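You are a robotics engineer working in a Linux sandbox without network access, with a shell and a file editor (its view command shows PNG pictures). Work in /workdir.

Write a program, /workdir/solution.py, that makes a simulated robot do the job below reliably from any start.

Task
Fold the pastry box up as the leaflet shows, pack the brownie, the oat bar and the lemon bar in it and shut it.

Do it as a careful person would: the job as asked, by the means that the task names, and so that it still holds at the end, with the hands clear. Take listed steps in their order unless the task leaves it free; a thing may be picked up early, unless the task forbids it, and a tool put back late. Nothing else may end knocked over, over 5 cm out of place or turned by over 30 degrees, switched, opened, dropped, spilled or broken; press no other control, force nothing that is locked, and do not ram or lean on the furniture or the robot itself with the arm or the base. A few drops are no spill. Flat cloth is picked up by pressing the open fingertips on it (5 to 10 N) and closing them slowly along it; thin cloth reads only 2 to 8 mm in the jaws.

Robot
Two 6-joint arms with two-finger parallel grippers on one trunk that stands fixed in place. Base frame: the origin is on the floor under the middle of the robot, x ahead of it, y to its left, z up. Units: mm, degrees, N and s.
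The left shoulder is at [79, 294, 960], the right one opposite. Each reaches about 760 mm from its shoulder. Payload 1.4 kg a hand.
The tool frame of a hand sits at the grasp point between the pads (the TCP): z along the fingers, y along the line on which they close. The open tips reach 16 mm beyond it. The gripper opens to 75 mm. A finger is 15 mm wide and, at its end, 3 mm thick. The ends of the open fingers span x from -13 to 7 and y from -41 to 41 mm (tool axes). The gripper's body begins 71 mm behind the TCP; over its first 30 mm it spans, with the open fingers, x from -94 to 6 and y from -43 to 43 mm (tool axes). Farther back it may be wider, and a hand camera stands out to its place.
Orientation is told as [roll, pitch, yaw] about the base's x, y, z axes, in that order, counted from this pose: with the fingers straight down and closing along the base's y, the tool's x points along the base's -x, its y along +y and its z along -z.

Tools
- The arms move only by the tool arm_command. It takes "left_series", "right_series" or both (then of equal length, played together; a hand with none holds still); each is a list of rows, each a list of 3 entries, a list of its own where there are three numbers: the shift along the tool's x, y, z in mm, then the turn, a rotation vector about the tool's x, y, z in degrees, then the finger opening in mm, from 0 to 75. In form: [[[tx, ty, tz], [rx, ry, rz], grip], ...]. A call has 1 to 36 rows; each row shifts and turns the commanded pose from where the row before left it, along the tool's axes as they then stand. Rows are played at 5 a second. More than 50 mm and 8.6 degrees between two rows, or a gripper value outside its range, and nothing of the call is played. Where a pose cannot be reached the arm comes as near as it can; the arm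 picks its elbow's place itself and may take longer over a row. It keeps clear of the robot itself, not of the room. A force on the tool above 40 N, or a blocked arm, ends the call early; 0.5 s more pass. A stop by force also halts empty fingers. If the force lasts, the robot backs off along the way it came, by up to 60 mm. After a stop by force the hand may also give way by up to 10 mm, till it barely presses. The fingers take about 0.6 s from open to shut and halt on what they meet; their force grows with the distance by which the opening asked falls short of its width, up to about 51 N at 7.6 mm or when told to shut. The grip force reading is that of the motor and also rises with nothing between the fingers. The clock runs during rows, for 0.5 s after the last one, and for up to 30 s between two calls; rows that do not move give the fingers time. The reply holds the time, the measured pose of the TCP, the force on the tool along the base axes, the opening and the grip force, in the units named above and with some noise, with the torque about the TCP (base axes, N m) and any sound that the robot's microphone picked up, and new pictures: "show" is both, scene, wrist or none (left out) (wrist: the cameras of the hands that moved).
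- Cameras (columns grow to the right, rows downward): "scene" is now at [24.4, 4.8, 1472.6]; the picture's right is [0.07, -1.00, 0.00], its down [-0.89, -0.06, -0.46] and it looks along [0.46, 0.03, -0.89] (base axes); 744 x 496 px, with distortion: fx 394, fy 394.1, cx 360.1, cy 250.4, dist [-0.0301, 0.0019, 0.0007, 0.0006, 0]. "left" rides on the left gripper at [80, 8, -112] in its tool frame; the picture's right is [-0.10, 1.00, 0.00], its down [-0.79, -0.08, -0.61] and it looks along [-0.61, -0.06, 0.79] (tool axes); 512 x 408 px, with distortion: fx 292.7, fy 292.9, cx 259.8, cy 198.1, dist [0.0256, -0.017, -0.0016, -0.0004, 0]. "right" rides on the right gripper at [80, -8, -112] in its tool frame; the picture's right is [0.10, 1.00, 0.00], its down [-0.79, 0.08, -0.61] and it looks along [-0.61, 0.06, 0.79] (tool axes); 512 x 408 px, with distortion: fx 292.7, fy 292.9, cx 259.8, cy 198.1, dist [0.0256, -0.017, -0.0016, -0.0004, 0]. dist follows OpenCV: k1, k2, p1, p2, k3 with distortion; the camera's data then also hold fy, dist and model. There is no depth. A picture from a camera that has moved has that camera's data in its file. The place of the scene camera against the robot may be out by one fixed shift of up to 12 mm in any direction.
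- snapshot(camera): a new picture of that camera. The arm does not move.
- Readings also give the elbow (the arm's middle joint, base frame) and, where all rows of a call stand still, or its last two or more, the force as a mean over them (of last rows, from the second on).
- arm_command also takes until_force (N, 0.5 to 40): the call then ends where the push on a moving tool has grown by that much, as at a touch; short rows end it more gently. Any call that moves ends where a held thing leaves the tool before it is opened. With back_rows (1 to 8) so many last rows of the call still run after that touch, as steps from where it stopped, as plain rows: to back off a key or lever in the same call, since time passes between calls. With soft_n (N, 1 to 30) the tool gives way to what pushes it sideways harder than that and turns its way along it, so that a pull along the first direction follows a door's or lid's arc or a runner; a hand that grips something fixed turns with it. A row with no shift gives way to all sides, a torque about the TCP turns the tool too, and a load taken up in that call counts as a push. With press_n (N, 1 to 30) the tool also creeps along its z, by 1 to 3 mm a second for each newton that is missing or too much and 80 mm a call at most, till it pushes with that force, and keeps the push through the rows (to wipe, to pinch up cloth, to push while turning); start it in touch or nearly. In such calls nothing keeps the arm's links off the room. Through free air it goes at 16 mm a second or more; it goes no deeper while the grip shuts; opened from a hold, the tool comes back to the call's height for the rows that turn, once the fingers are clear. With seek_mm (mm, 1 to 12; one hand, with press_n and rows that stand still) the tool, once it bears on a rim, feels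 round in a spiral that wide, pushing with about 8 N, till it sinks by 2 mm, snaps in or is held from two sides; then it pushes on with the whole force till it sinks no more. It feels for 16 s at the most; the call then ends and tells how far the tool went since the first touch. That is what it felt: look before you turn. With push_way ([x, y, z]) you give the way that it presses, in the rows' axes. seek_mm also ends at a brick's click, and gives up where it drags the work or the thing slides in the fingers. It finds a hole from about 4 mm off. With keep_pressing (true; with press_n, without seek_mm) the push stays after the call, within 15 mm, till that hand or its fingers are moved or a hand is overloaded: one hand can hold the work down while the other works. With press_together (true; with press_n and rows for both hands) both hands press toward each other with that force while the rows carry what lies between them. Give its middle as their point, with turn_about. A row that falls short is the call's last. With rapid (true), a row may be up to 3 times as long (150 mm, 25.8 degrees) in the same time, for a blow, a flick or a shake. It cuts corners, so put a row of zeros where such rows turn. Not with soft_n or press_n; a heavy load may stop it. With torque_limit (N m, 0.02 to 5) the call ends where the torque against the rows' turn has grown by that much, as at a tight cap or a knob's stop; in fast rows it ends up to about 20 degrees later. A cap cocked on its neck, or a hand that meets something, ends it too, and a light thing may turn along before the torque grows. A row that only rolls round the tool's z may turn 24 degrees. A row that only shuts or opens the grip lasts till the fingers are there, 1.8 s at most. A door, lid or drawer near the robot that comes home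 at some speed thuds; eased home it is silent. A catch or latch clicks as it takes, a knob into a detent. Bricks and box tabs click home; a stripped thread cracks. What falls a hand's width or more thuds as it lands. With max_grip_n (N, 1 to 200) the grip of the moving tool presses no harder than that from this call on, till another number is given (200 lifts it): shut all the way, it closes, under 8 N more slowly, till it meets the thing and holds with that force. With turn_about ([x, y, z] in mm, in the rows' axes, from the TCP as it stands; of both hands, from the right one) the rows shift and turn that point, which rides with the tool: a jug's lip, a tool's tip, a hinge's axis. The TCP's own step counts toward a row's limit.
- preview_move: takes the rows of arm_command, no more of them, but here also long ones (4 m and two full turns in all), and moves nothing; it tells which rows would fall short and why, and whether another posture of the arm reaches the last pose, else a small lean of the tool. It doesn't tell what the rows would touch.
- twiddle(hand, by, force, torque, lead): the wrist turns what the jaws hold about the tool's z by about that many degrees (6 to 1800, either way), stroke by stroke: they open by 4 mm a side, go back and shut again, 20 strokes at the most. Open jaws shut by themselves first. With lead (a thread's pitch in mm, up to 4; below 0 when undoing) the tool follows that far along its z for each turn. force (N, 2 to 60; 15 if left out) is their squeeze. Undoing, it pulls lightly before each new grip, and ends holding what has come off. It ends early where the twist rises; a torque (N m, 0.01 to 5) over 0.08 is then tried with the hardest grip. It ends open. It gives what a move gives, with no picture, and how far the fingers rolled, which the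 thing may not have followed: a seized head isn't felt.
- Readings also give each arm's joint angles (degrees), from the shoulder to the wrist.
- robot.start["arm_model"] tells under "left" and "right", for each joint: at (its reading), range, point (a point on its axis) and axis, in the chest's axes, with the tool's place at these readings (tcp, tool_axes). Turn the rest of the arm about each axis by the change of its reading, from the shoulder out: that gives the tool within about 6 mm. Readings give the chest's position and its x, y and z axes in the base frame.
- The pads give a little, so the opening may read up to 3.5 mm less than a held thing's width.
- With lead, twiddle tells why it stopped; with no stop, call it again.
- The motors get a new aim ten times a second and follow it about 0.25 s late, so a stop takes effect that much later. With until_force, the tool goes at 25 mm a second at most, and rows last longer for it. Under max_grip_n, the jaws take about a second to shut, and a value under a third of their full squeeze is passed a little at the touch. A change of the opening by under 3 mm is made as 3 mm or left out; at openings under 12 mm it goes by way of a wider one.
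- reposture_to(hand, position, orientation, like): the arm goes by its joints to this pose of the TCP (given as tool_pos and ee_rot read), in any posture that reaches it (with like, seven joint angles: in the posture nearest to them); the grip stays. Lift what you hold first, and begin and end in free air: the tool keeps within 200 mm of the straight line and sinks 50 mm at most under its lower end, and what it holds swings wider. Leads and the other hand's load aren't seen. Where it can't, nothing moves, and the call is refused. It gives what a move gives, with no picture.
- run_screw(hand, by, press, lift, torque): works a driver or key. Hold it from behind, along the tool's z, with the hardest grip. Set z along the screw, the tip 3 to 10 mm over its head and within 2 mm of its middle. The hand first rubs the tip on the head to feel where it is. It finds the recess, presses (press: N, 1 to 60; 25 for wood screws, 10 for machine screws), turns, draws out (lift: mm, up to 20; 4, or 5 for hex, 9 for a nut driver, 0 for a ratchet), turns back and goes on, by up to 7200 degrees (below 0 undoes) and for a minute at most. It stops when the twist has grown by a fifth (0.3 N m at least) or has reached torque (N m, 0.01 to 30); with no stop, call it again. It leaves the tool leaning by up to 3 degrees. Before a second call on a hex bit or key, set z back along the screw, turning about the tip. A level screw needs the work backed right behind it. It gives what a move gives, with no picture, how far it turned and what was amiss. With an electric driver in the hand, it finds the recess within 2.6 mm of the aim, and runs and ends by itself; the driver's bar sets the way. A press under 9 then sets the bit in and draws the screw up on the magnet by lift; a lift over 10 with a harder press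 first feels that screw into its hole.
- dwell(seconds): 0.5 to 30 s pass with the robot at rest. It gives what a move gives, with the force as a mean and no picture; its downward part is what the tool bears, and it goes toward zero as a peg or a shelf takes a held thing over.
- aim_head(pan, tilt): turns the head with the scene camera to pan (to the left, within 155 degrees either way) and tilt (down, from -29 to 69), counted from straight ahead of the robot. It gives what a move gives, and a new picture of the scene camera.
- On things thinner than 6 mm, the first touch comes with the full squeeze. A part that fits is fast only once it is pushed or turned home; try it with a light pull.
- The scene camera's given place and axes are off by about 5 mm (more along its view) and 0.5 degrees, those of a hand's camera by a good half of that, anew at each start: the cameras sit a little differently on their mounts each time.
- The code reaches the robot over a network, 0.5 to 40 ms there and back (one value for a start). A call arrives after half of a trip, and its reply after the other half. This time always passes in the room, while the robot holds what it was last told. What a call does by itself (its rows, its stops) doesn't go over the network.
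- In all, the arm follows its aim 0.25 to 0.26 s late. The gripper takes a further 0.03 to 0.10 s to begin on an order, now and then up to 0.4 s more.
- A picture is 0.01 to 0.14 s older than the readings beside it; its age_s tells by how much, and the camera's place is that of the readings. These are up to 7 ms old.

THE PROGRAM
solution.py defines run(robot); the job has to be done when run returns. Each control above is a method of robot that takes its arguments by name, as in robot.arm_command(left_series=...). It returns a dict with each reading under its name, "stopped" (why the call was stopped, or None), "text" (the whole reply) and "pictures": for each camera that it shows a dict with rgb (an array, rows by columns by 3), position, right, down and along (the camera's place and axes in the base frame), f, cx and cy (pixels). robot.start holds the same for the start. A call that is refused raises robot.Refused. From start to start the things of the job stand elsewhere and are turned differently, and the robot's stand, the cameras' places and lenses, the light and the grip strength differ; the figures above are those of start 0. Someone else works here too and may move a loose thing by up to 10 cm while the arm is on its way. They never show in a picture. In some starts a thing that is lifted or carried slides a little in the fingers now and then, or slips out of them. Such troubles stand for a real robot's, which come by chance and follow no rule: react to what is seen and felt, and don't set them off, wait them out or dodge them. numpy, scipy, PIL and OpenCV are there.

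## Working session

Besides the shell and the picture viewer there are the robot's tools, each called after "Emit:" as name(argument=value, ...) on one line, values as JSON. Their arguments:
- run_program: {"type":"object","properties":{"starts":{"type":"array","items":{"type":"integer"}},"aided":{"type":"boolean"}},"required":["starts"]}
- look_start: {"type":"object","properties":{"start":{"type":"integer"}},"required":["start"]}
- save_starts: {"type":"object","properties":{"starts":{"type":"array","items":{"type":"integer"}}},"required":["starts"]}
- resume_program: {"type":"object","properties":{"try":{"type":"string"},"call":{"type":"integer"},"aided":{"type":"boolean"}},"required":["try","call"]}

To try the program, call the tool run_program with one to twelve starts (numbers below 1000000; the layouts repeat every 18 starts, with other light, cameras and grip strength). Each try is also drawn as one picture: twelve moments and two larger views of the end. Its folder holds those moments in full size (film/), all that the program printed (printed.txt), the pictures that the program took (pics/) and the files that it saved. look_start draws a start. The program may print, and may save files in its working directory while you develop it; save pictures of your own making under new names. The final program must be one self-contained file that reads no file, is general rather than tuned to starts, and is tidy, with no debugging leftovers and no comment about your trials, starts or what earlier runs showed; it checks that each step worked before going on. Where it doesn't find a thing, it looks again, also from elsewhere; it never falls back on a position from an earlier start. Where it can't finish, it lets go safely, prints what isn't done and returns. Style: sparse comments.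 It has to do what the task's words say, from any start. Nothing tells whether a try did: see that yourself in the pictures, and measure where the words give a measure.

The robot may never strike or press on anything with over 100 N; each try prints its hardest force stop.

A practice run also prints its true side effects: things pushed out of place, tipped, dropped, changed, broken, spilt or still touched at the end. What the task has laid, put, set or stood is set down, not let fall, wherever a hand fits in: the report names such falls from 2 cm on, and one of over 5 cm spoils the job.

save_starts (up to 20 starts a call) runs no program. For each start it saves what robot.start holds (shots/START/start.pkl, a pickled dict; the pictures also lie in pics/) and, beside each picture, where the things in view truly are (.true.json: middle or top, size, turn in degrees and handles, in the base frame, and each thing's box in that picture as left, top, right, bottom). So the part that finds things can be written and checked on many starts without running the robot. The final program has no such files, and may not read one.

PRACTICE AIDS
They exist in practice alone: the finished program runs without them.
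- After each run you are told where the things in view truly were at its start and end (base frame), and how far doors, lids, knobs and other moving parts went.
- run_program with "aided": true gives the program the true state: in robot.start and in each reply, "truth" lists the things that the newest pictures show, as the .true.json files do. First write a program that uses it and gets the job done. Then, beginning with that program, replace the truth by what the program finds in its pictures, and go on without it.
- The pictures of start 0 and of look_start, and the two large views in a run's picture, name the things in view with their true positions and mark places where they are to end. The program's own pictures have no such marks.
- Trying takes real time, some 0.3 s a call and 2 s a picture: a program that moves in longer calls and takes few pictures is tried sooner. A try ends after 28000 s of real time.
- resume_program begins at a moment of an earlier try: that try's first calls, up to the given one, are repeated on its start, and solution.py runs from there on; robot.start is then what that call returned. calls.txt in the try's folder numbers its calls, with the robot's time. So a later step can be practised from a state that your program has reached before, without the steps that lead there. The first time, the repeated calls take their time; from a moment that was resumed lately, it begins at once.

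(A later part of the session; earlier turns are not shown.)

```bash
cd /workdir && ls && wc -l src/*.py
```

```text
__pycache__
build.py
ck
core.py
dev.py
e1.py
ed.py
fake.py
layouts.pkl
lg.py
mklay.py
mont.py
off.py
old
ov.py
pics
pr.sh
runs
shots
solution.py
src
start0
t1.py
t2.py
t3.py
t4.py
t5.py
t6.py
t7.py
t8.py
v
why.py
   179 src/a_math.py
   116 src/b_arm.py
   194 src/c_box.py
    83 src/d_view.py
   241 src/e_find.py
   357 src/f_rig.py
   265 src/g_survey.py
   214 src/h_cakes.py
   313 src/i_plan.py
   248 src/j_tray.py
   246 src/k_lid.py
    79 src/l_run.py
  2535 total
```

```bash
cd /workdir && cat src/a_math.py src/b_arm.py src/c_box.py
```

```text
"""Folds the pastry box as its leaflet shows, packs the three cakes and shuts the lid."""
import contextlib
import copy
import functools
import itertools
import math
import re

import cv2
import numpy as np
from scipy.optimize import least_squares
from scipy.spatial.transform import Rotation

X, Y, Z = np.eye(3)
TABLE = 740.0
CARD = 3.0
SIDE = {'left': 1, 'right': -1}
OTHER = {'left': 'right', 'right': 'left'}


class Failed(Exception):
    pass


# ---------------------------------------------------------------- poses
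# Poses are 4 x 4 matrices. Most functions also take arrays of arguments and give arrays of poses.

def vec(*v):
    return np.stack(np.broadcast_arrays(*v), -1).astype(float)


def norm(v):
    return np.linalg.norm(v, axis=-1)


def unit(v):
    return v / norm(v)[..., None]


def sind(a):
    return np.sin(np.radians(a))


def cosd(a):
    return np.cos(np.radians(a))


def atand(y, x):
    return np.degrees(np.arctan2(y, x))


def wrap(a, period=360):
    return (a + period / 2) % period - period / 2


def frame(p=(0, 0, 0), R=np.eye(3)):
    T = np.zeros(np.broadcast_shapes(np.shape(p)[:-1], R.shape[:-2]) + (4, 4))
    T[..., :3, :3], T[..., :3, 3], T[..., 3, 3] = R, p, 1
    return T


def move(x, y, z):
    return frame(vec(x, y, z))


def turn(axis, deg):
    k = np.cross(np.eye(3), axis)
    deg = np.asarray(deg, float)[..., None, None]
    return frame(R=np.eye(3) + sind(deg) * k + (1 - cosd(deg)) * (k @ k))


def up(height):
    return move(0, 0, height)


def on_table(x, y, yaw, height=0):
    return move(x, y, TABLE + height) @ turn(Z, yaw)


def origin(T):
    return T[..., :3, 3]


def yaw_of(T):
    return atand(T[..., 1, 0], T[..., 0, 0])


def inv(T):
    R = np.swapaxes(T[..., :3, :3], -1, -2)
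    return frame(-(R @ T[..., :3, 3:])[..., 0], R)


def apply(T, P):
    P = np.asarray(P, float)
    shift = origin(T)[..., None, :] if P.ndim > 1 and T.ndim > 2 else origin(T)
    return P @ np.swapaxes(T[..., :3, :3], -1, -2) + shift


def rotvec(T):
    return Rotation.from_matrix(T[..., :3, :3]).as_rotvec(degrees=True)


def nudge(x):
    return frame(x[..., :3], Rotation.from_rotvec(x[..., 3:6], degrees=True).as_matrix())


def twist(T):
    return np.concatenate([origin(T), rotvec(T)], -1)


def blend(A, B, t):
    return A @ nudge(np.asarray(t, float)[..., None] * twist(inv(A) @ B))


def apart(A, B):
    """Distance and angle between two poses."""
    d = twist(inv(A) @ B)
    return norm(d[..., :3]), norm(d[..., 3:])


def steps_between(A, B, step, angle):
    distance, turned = apart(A, B)
    return max(1, math.ceil(max(distance / step, turned / angle) - 1e-9))


def line(A, B, step=20, angle=6):
    n = steps_between(A, B, step, angle)
    return blend(A, B, np.arange(1, n + 1) / n)


def join(*parts):
    """Strings poses and paths together; a path runs along the last axis before the matrices."""
    parts = [T[None] if T.ndim == 2 else T for T in parts]
    batch = np.broadcast_shapes(*(T.shape[:-3] for T in parts))
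    return np.concatenate([np.broadcast_to(T, batch + T.shape[-3:]) for T in parts], -3)


def through(keys, rows):
    """Goes from each key (a row of numbers) to the next in so many rows; gives one array a column."""
    keys = np.array(keys, float)
    legs = zip(keys, keys[1:], np.broadcast_to(rows, len(keys) - 1))
    return np.vstack([keys[:1]] + [np.linspace(a, b, n + 1)[1:] for a, b, n in legs]).T


def combinations(*choices):
    return np.array(list(itertools.product(*choices)), float)


def lattice(x, y, z=0):
    return combinations(x, y, [z])


def search(score, centre, spread, count=200, rounds=8, enough=np.inf):
    """Cross-entropy search for the numbers with the highest score; score takes many rows of them at once."""
    rng = np.random.default_rng(0)
    pool = centre + np.asarray(spread) * rng.normal(size=(2 * count, len(spread)))
    pool[0] = centre
    scores = score(pool)
    for _ in range(rounds):
        best = np.argsort(-scores)[:count // 8]
        pool, scores = pool[best], scores[best]
        if scores[0] >= enough:
            break
        a, b, c = (pool[rng.integers(len(pool), size=count)] for _ in range(3))
        new = a + 0.55 * (b - c) + 0.25 * pool.std(0) * rng.normal(size=a.shape)
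        pool, scores = np.vstack([pool, new]), np.r_[scores, score(new)]
    return pool[scores.argmax()], scores.max()


def solve(errors, spread, soft, start=None, rounds=4):
    """Robust Gauss-Newton fit; spread is how far each unknown is expected to lie from zero."""
    spread = np.asarray(spread, float)
    x = np.zeros(len(spread)) if start is None else np.array(start, float)
    for _ in range(rounds):
        e = errors(x)
        J = np.array([(errors(x + d) - e) / 1e-3 for d in np.eye(len(x)) * 1e-3]).T
        w = 1 / (1 + (e / soft) ** 2) ** 2 / (4 * soft) ** 2
        x = x - np.linalg.solve(J.T @ (J * w[:, None]) + np.diag(spread ** -2), J.T @ (w * e) + x / spread ** 2)
    return x
# ---------------------------------------------------------------- the arms

DOWN = np.diag([-1.0, 1, -1, 1])
JOINT_LO = vec(-148, -88, 30, -88, 2, -118)
JOINT_HI = vec(173, 118, 175, 88, 178, 118)
JOINT_GIVE = vec(0.3, 0.19, 0.24, 3.0, 3.3, 4.0)  # degrees for each N m
UPPER, FORE, FORE_BEND = 264.0, math.hypot(245, 60), atand(60, 245)
TIP = vec(1.5, 0, 16)
TOE = vec(7, 0, 16)


def attitude(yaw, pitch=0, roll=0):
    """Fingers down and the camera behind, heading yaw; pitch swings the tips ahead, roll to the left."""
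    return turn(Z, yaw) @ turn(Y, -pitch) @ turn(X, roll) @ DOWN


def tip_at(p, yaw, pitch=0, roll=0, point=TIP):
    return frame(p) @ attitude(yaw, pitch, roll) @ frame(-point)


def back_off(T, distance):
    return T @ move(0, 0, -np.asarray(distance, float))


def shoulder_of(side):
    return vec(60, 300 * SIDE[side], 960)


def heading(side, p):
    d = p - shoulder_of(side)
    return atand(d[..., 1], d[..., 0])


def skeleton(side, q):
    """The tool's pose and the places of shoulder, elbow and both wrist joints."""
    s = SIDE[side]
    q0, q1, q2, q3, q4, q5 = np.moveaxis(q, -1, 0)[..., None]
    out = X * cosd(q0) - Y * s * sind(q0)
    across = Y * cosd(q0) + X * s * sind(q0)
    shoulder = shoulder_of(side) + 20 * out
    elbow = shoulder + UPPER * (out * sind(q1) + Z * cosd(q1))
    a = q1 + q2 - FORE_BEND
    wrist = elbow + FORE * (out * sind(a) + Z * cosd(a))
    a = q1 + q2 + q3
    link, x0 = out * sind(a) + Z * cosd(a), out * cosd(a) - Z * sind(a)
    z = link * sind(q4) - s * across * cosd(q4)
    y0 = link * s * cosd(q4) + across * sind(q4)
    x, y = x0 * cosd(q5) - s * y0 * sind(q5), s * x0 * sind(q5) + y0 * cosd(q5)
    knuckle = wrist + 74 * link
    return frame(knuckle + 44 * x + 166.3 * z, np.stack([x, y, z], -1)), (shoulder, elbow, wrist, knuckle, x0, across)


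def joints_for(side, T):
    """Joint angles for a tool pose; out of reach, the elbow's angle lies below its range."""
    s = SIDE[side]
    x, z = T[..., :3, 0], T[..., :3, 2]
    w = origin(T) - 44 * x - 166.3 * z - shoulder_of(side)
    az = atand(w[..., 1], w[..., 0])
    c, n = cosd(az), sind(az)
    x_out, x_across = x[..., 0] * c + x[..., 1] * n, x[..., 1] * c - x[..., 0] * n
    z_out, z_across = z[..., 0] * c + z[..., 1] * n, z[..., 1] * c - z[..., 0] * n
    pitch = wrap(atand(-z[..., 2], z_out) - 90) + 90
    swing = np.degrees(np.arcsin(np.clip(z_across, -1, 1)))
    r, h = np.hypot(w[..., 0], w[..., 1]) - 20 - 74 * cosd(pitch), w[..., 2] + 74 * sind(pitch)
    stretch = (r * r + h * h - UPPER ** 2 - FORE ** 2) / (2 * UPPER * FORE)
    bend = np.degrees(np.arccos(np.clip(stretch, -1, 1)))
    q1 = atand(r, h) - atand(FORE * sind(bend), UPPER + FORE * cosd(bend))
    q2 = bend + FORE_BEND
    roll = atand(x_across * cosd(swing) - (x_out * cosd(pitch) - x[..., 2] * sind(pitch)) * sind(swing),
                 -x_out * sind(pitch) - x[..., 2] * cosd(pitch))
    return vec(-s * az, q1, q2 - 80 * np.maximum(stretch - 1, 0), pitch + 90 - q1 - q2, 90 + s * swing, -s * roll)


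def slack(q):
    """Degrees that the tightest joint has left."""
    return np.minimum(q - JOINT_LO, JOINT_HI - q).min(-1)


def gravity_levers(side, q):
    """The weight's torque on each joint, in N m."""
    T, (shoulder, elbow, wrist, knuckle, x0, across) = skeleton(side, q)
    masses = [(12, (shoulder + elbow) / 2), (10, (elbow + wrist) / 2), (5, knuckle), (9, apply(T, (-40, 0, -105)))]
    pivots = [(shoulder, across), (elbow, across), (wrist, across), (knuckle, -SIDE[side] * x0)]
    torque = np.zeros(q.shape)
    for i, (p, axis) in enumerate(pivots):
        moment = sum(m * (c - p) for m, c in masses[i:])
        torque[..., i + 1] = (moment[..., 0] * axis[..., 1] - moment[..., 1] * axis[..., 0]) / 1000
    return torque


# Spheres (x, y, z, radius) that cover the hand, in the tool frame; a finger's y counts from its pad.
FINGER = np.array([(1.5, 1, 12, 4), (-4, 2, 2, 7), (-1, 3, -12, 8), (-20, 3, -10, 8), (-3, 7, -30, 10), (-22, 7, -27, 10),
                   (-42, 7, -24, 10), (-7, 11, -54, 14), (-40, 11, -52, 14), (-62, 10, -42, 12), (-80, 11, -60, 14)], float)
PALM = np.array([(x, y, -86, 22) for x in (-13, -43, -73) for y in (-23, 23)]
                + [(-43, 0, z, 31) for z in (-110, -140, -170)] + [(-80, 0, -108, 18)]
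                + [(10, 0, -125, 9), (35, 0, -125, 9), (60, 0, -125, 9), (87, 8, -121, 15), (87, -8, -121, 15)], float)
HAND = np.vstack([np.repeat(FINGER, 2, 0) * np.tile([(1, 1, 1, 1), (1, -1, 1, 1)], (len(FINGER), 1)), PALM])
JAW = np.r_[np.tile([0.5, -0.5], len(FINGER)), np.zeros(len(PALM))]
TIPS, FINGERS = 4, 2 * len(FINGER)
RADII = np.r_[HAND[:, 3], 42, 36, 44, 38, 38, 40, 52, 56, 56, 42, 42]


def arm_spheres(side, q, opening):
    """Centres of the spheres that cover a hand and its arm, fingertips first."""
    T, (shoulder, elbow, wrist, knuckle, x0, across) = skeleton(side, q)
    bulge = elbow + 60 * (sind(FORE_BEND) * (wrist - elbow) + cosd(FORE_BEND) * np.cross(wrist - elbow, across)) / FORE
    links = [knuckle - 60 * x0, knuckle] + [wrist + t * (bulge - wrist) for t in (0, 0.18, 0.36, 0.54, 0.74, 0.95)]
    links += [shoulder + t * (elbow - shoulder) for t in (1, 0.72, 0.48)]
    hand = apply(T, HAND[:, :3] + (np.asarray(opening, float)[..., None] * JAW)[..., None] * Y)
    return np.concatenate([hand, np.stack(links, -2)], -2)


def arm_gap(a, b):
    """How far two arms keep from each other."""
    squares = (a * a).sum(-1)[..., None] + (b * b).sum(-1)[..., None, :] - 2 * a @ np.swapaxes(b, -1, -2)
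    return (np.sqrt(np.maximum(squares, 0)) - RADII[:, None] - RADII).min((-1, -2))
# ---------------------------------------------------------------- the box
# The box frame stands on the table under the base's middle, with y toward the lid.

def mirrored(half):
    return half + [(-x, y) for x, y in half[::-1]]


class Panel:
    """A panel in its own frame: x along its crease, y out over it, z = 0 in the middle of the card."""

    def __init__(self, parent, at, facing, outline):
        self.parent = parent
        self.seat = move(*at, 0 if parent else CARD / 2) @ turn(Z, facing)
        outline = np.array(outline, np.float32)
        if cv2.contourArea(outline, oriented=True) < 0:
            outline = outline[::-1].copy()
        self.outline = np.c_[outline, np.zeros(len(outline))]
        self.low, self.high = self.outline.min(0) - Z * CARD / 2, self.outline.max(0) + Z * CARD / 2
        self.reach = self.high[1]
        hull = cv2.convexHull(outline)[:, 0].astype(float)
        self.normals = unit(np.roll(hull, -1, 0) - hull)[:, ::-1] * (1, -1)
        self.limits = (hull * self.normals).sum(1)

    def holds(self, P):
        return (P[..., :2] @ self.normals.T <= self.limits).all(-1)


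def all_panels():
    panels = {
        'base': Panel(None, (0, 0), 0, mirrored([(91.3, -96.7), (91.3, 96.7)])),
        'front': Panel('base', (0, -96.7), 180, mirrored([(92.8, 0), (92.8, 55.3)])),
        'top': Panel('front', (0, 55.3), 0, mirrored([(88.5, 0), (88.5, 6.5)])),
        'inner': Panel('top', (0, 6.5), 0, mirrored([(88.5, 0), (85.7, 53.5), (70, 53.5), (68, 56.5), (36, 56.5), (34, 53.5)])),
        'back': Panel('base', (0, 96.7), 0, mirrored([(91.5, 0), (91.5, 55.2)])),
        'lid': Panel('back', (0, 55.2), 0, mirrored([(86.8, 0), (86.8, 182.1)])),
        'flap': Panel('lid', (0, 182.1), 0, mirrored([(82.8, 0), (71.2, 47.6)]))}
    for name, s in (('near', -1), ('far', 1)):
        panels[name + ' side'] = Panel('base', (s * 91.3, 0), -90 * s, mirrored([(93.5, 0), (93.5, 55.3)]))
        for ear, t, end in (('front', s, 59.9), ('back', -s, 58.2)):
            corners = [(3.2, 0), (53.3, 0), (53.3, 38.5), (44, end), (3.2, end)]
            panels[f'{name} {ear} ear'] = Panel(name + ' side', (t * 93.5, 0), -90 * t, [(-t * x, y) for x, y in corners])
        corners = [(3.1, 0), (8.4, 11.8), (18.3, 24), (35.5, 36.2), (57.6, 47.4), (158.1, 47.4), (176.5, 0)]
        panels[name + ' wing'] = Panel('lid', (s * 86.8, 0), -90 * s, [(-s * x, y) for x, y in corners])
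    return panels


PANELS = all_panels()
NAMES = list(PANELS)


def tipped(tilt):
    """The tray tipped over its front edge."""
    return move(0, -98.2, 0) @ turn(X, tilt) @ move(0, 98.2, 0)


def unfold(angles):
    """Each panel's pose in the box frame."""
    poses = {None: tipped(angles.get('tilt', 0))}
    for name, panel in PANELS.items():
        poses[name] = poses[panel.parent] @ panel.seat @ turn(X, angles.get(name, 0))
    del poses[None]
    return poses


SIDES = ('far side', 'near side')
EARS = ('far front ear', 'near front ear', 'far back ear', 'near back ear')
FRONT_PANELS = ('front', 'top', 'inner', *EARS[:2])
WALLS = FRONT_PANELS + SIDES + EARS[2:]
WINGS = ('near wing', 'far wing')
LID_PANELS = ('lid', 'flap', *WINGS)


def locked(angles):
    return angles.get('top', 0) == 90


def hinge(angles, name):
    return unfold({**angles, name: 0})[name]


def with_children(names):
    family = set(names)
    for name, panel in PANELS.items():
        if panel.parent in family:
            family.add(name)
    return family


class Marks:
    """Points on panels, each with the direction across the edge or line that it lies on."""

    def __init__(self, segments, spacing=4):
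        rows = []
        for name, a, b in segments:
            way = unit(np.subtract(b, a, dtype=float))
            for t in np.arange(2.5, math.dist(a, b) - 2.4, spacing):
                rows.append((NAMES.index(name), *(a + t * way), 0, 1, way[1], -way[0], 0, 0, 0, 0, 1, 0))
        rows = np.array(rows)
        self.panel, self.local = rows[:, 0].astype(int), rows[:, 1:].reshape(-1, 3, 4)

    def placed(self, angles, pick=slice(None)):
        """The points, their directions and their panels' normals, in the box frame."""
        poses = np.array(list(unfold(angles).values()))
        return np.einsum('nij,nkj->kni', poses[self.panel[pick], :3], self.local[pick])


EDGES = Marks([(name, a[:2], b[:2]) for name, p in PANELS.items() for a, b in zip(p.outline, np.roll(p.outline, -1, 0))])


def blank_lines():
    """Slots, slits and creases, each in the frame of the panel that has to lie flat for it to show as a dark line."""
    flat = unfold({})
    for end, s in (('near', -1), ('far', 1)):
        for name, x0, y0, x1, y1 in (
                ('base', 36, -90, 70, -90), ('front', 0, -96.8, 88, -96.8), ('back', 0, 96.7, 88, 96.7), ('lid', 0, 151.9, 84, 151.9),
                ('flap', 0, 334, 80, 334), (end + ' side', 91.3, -85, 91.3, 85), (end + ' wing', 86.8, 165, 86.8, 325),
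                (end + ' front ear', 93.6, -97, 93.6, -149), (end + ' front ear', 98, -93.5, 143, -93.5),
                (end + ' back ear', 93.2, 97, 93.2, 147), (end + ' back ear', 98, 93.4, 143, 93.4)):
            yield name, *apply(inv(flat[name]), [(s * x0, y0, 0), (s * x1, y1, 0)])[:, :2]


LINES = Marks(blank_lines())


def lying(angles):
    return set(NAMES) - with_children(name for name, angle in angles.items() if abs(angle) > 3)


def surface(angles, spacing=25):
    """Points all over the card, in the box frame."""
    points = [EDGES.placed(angles, slice(None, None, spacing // 4))[0]]
    for name, T in unfold(angles).items():
        panel = PANELS[name]
        grid = lattice(*(np.arange(a + 2, b, 1.6 * spacing) for a, b in zip(panel.low[:2], panel.high)))
        points.append(apply(T, np.vstack([panel.outline, grid[panel.holds(grid)]])))
    return np.vstack(points)


def card_distance(eye, rays, angles):
    """How far along each ray from eye (box frame) it first meets the card."""
    first = np.full(len(rays), np.inf)
    for name, T in unfold(angles).items():
        start, way = apply(inv(T), eye), rays @ T[:3, :3]
        for face in (CARD / 2, -CARD / 2):
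            t = (face - start[2]) / np.where(abs(way[:, 2]) < 1e-9, 1e-9, way[:, 2])
            hit = (t > 0) & PANELS[name].holds(start + t[:, None] * way)
            first = np.where(hit, np.minimum(first, t), first)
    return first


CAKES = {'brownie': vec(55, 55, 24), 'oat bar': vec(85, 45, 22), 'lemon bar': vec(70, 45, 21)}


# ---------------------------------------------------------------- the room

class Block:
    def __init__(self, T, low, high):
        self.T, self.into, self.low, self.high = T, inv(T), np.array(low, float), np.array(high, float)

    def distance(self, P):
        """Signed distance of points from the block."""
        beyond = abs(apply(self.into, P) - (self.high + self.low) / 2) - (self.high - self.low) / 2
        x, y, z = np.moveaxis(beyond, -1, 0)
        deepest = np.maximum(np.maximum(x, y), z)
        return np.where(deepest < 0, deepest, np.sqrt(np.maximum(x, 0) ** 2 + np.maximum(y, 0) ** 2 + np.maximum(z, 0) ** 2))

    def hides(self, eye, P, rim=0):
        start = apply(self.into, eye)
        way = apply(self.into, P) - start + 1e-9
        a, b = (self.low - rim - start) / way, (self.high + rim - start) / way
        return np.minimum(a, b).max(-1).clip(0) < np.maximum(a, b).min(-1).clip(None, 1)


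CHEST = Block(np.eye(4), (-100, -382, 797), (169, 382, 862))
NECK = Block(np.eye(4), (-70, -60, 860), (65, 60, 1600))
SHOULDERS = {side: Block(frame(shoulder_of(side)), (-48, -48, -100), (48, 48, 90)) for side in SIDE}
TABLE_SIZE = vec(1100, 700)
LEAFLET_SIZE, LEAFLET_LEAN = vec(420, 316), 33


def furniture(table):
    """What stands round the table, whose frame has x along its near edge to the right and y away from that edge."""
    half = TABLE_SIZE[0] / 2
    return [Block(table, (half, -2000, -700), (half + 500, 2000, 1500)),
            Block(table, (-half - 900, -2000, -700), (-half - 20, 2000, 330)),
            Block(table, (-half, 470, -100), (half, 1000, 150))]


def leaflet_block(foot):
    return Block(foot @ turn(X, 90 - LEAFLET_LEAN), (-LEAFLET_SIZE[0] / 2, 0, -150), (LEAFLET_SIZE[0] / 2, LEAFLET_SIZE[1], 0))


def cake_block(name, T):
    return Block(T, CAKES[name] * (-0.5, -0.5, 0), CAKES[name] * (0.5, 0.5, 1))
```

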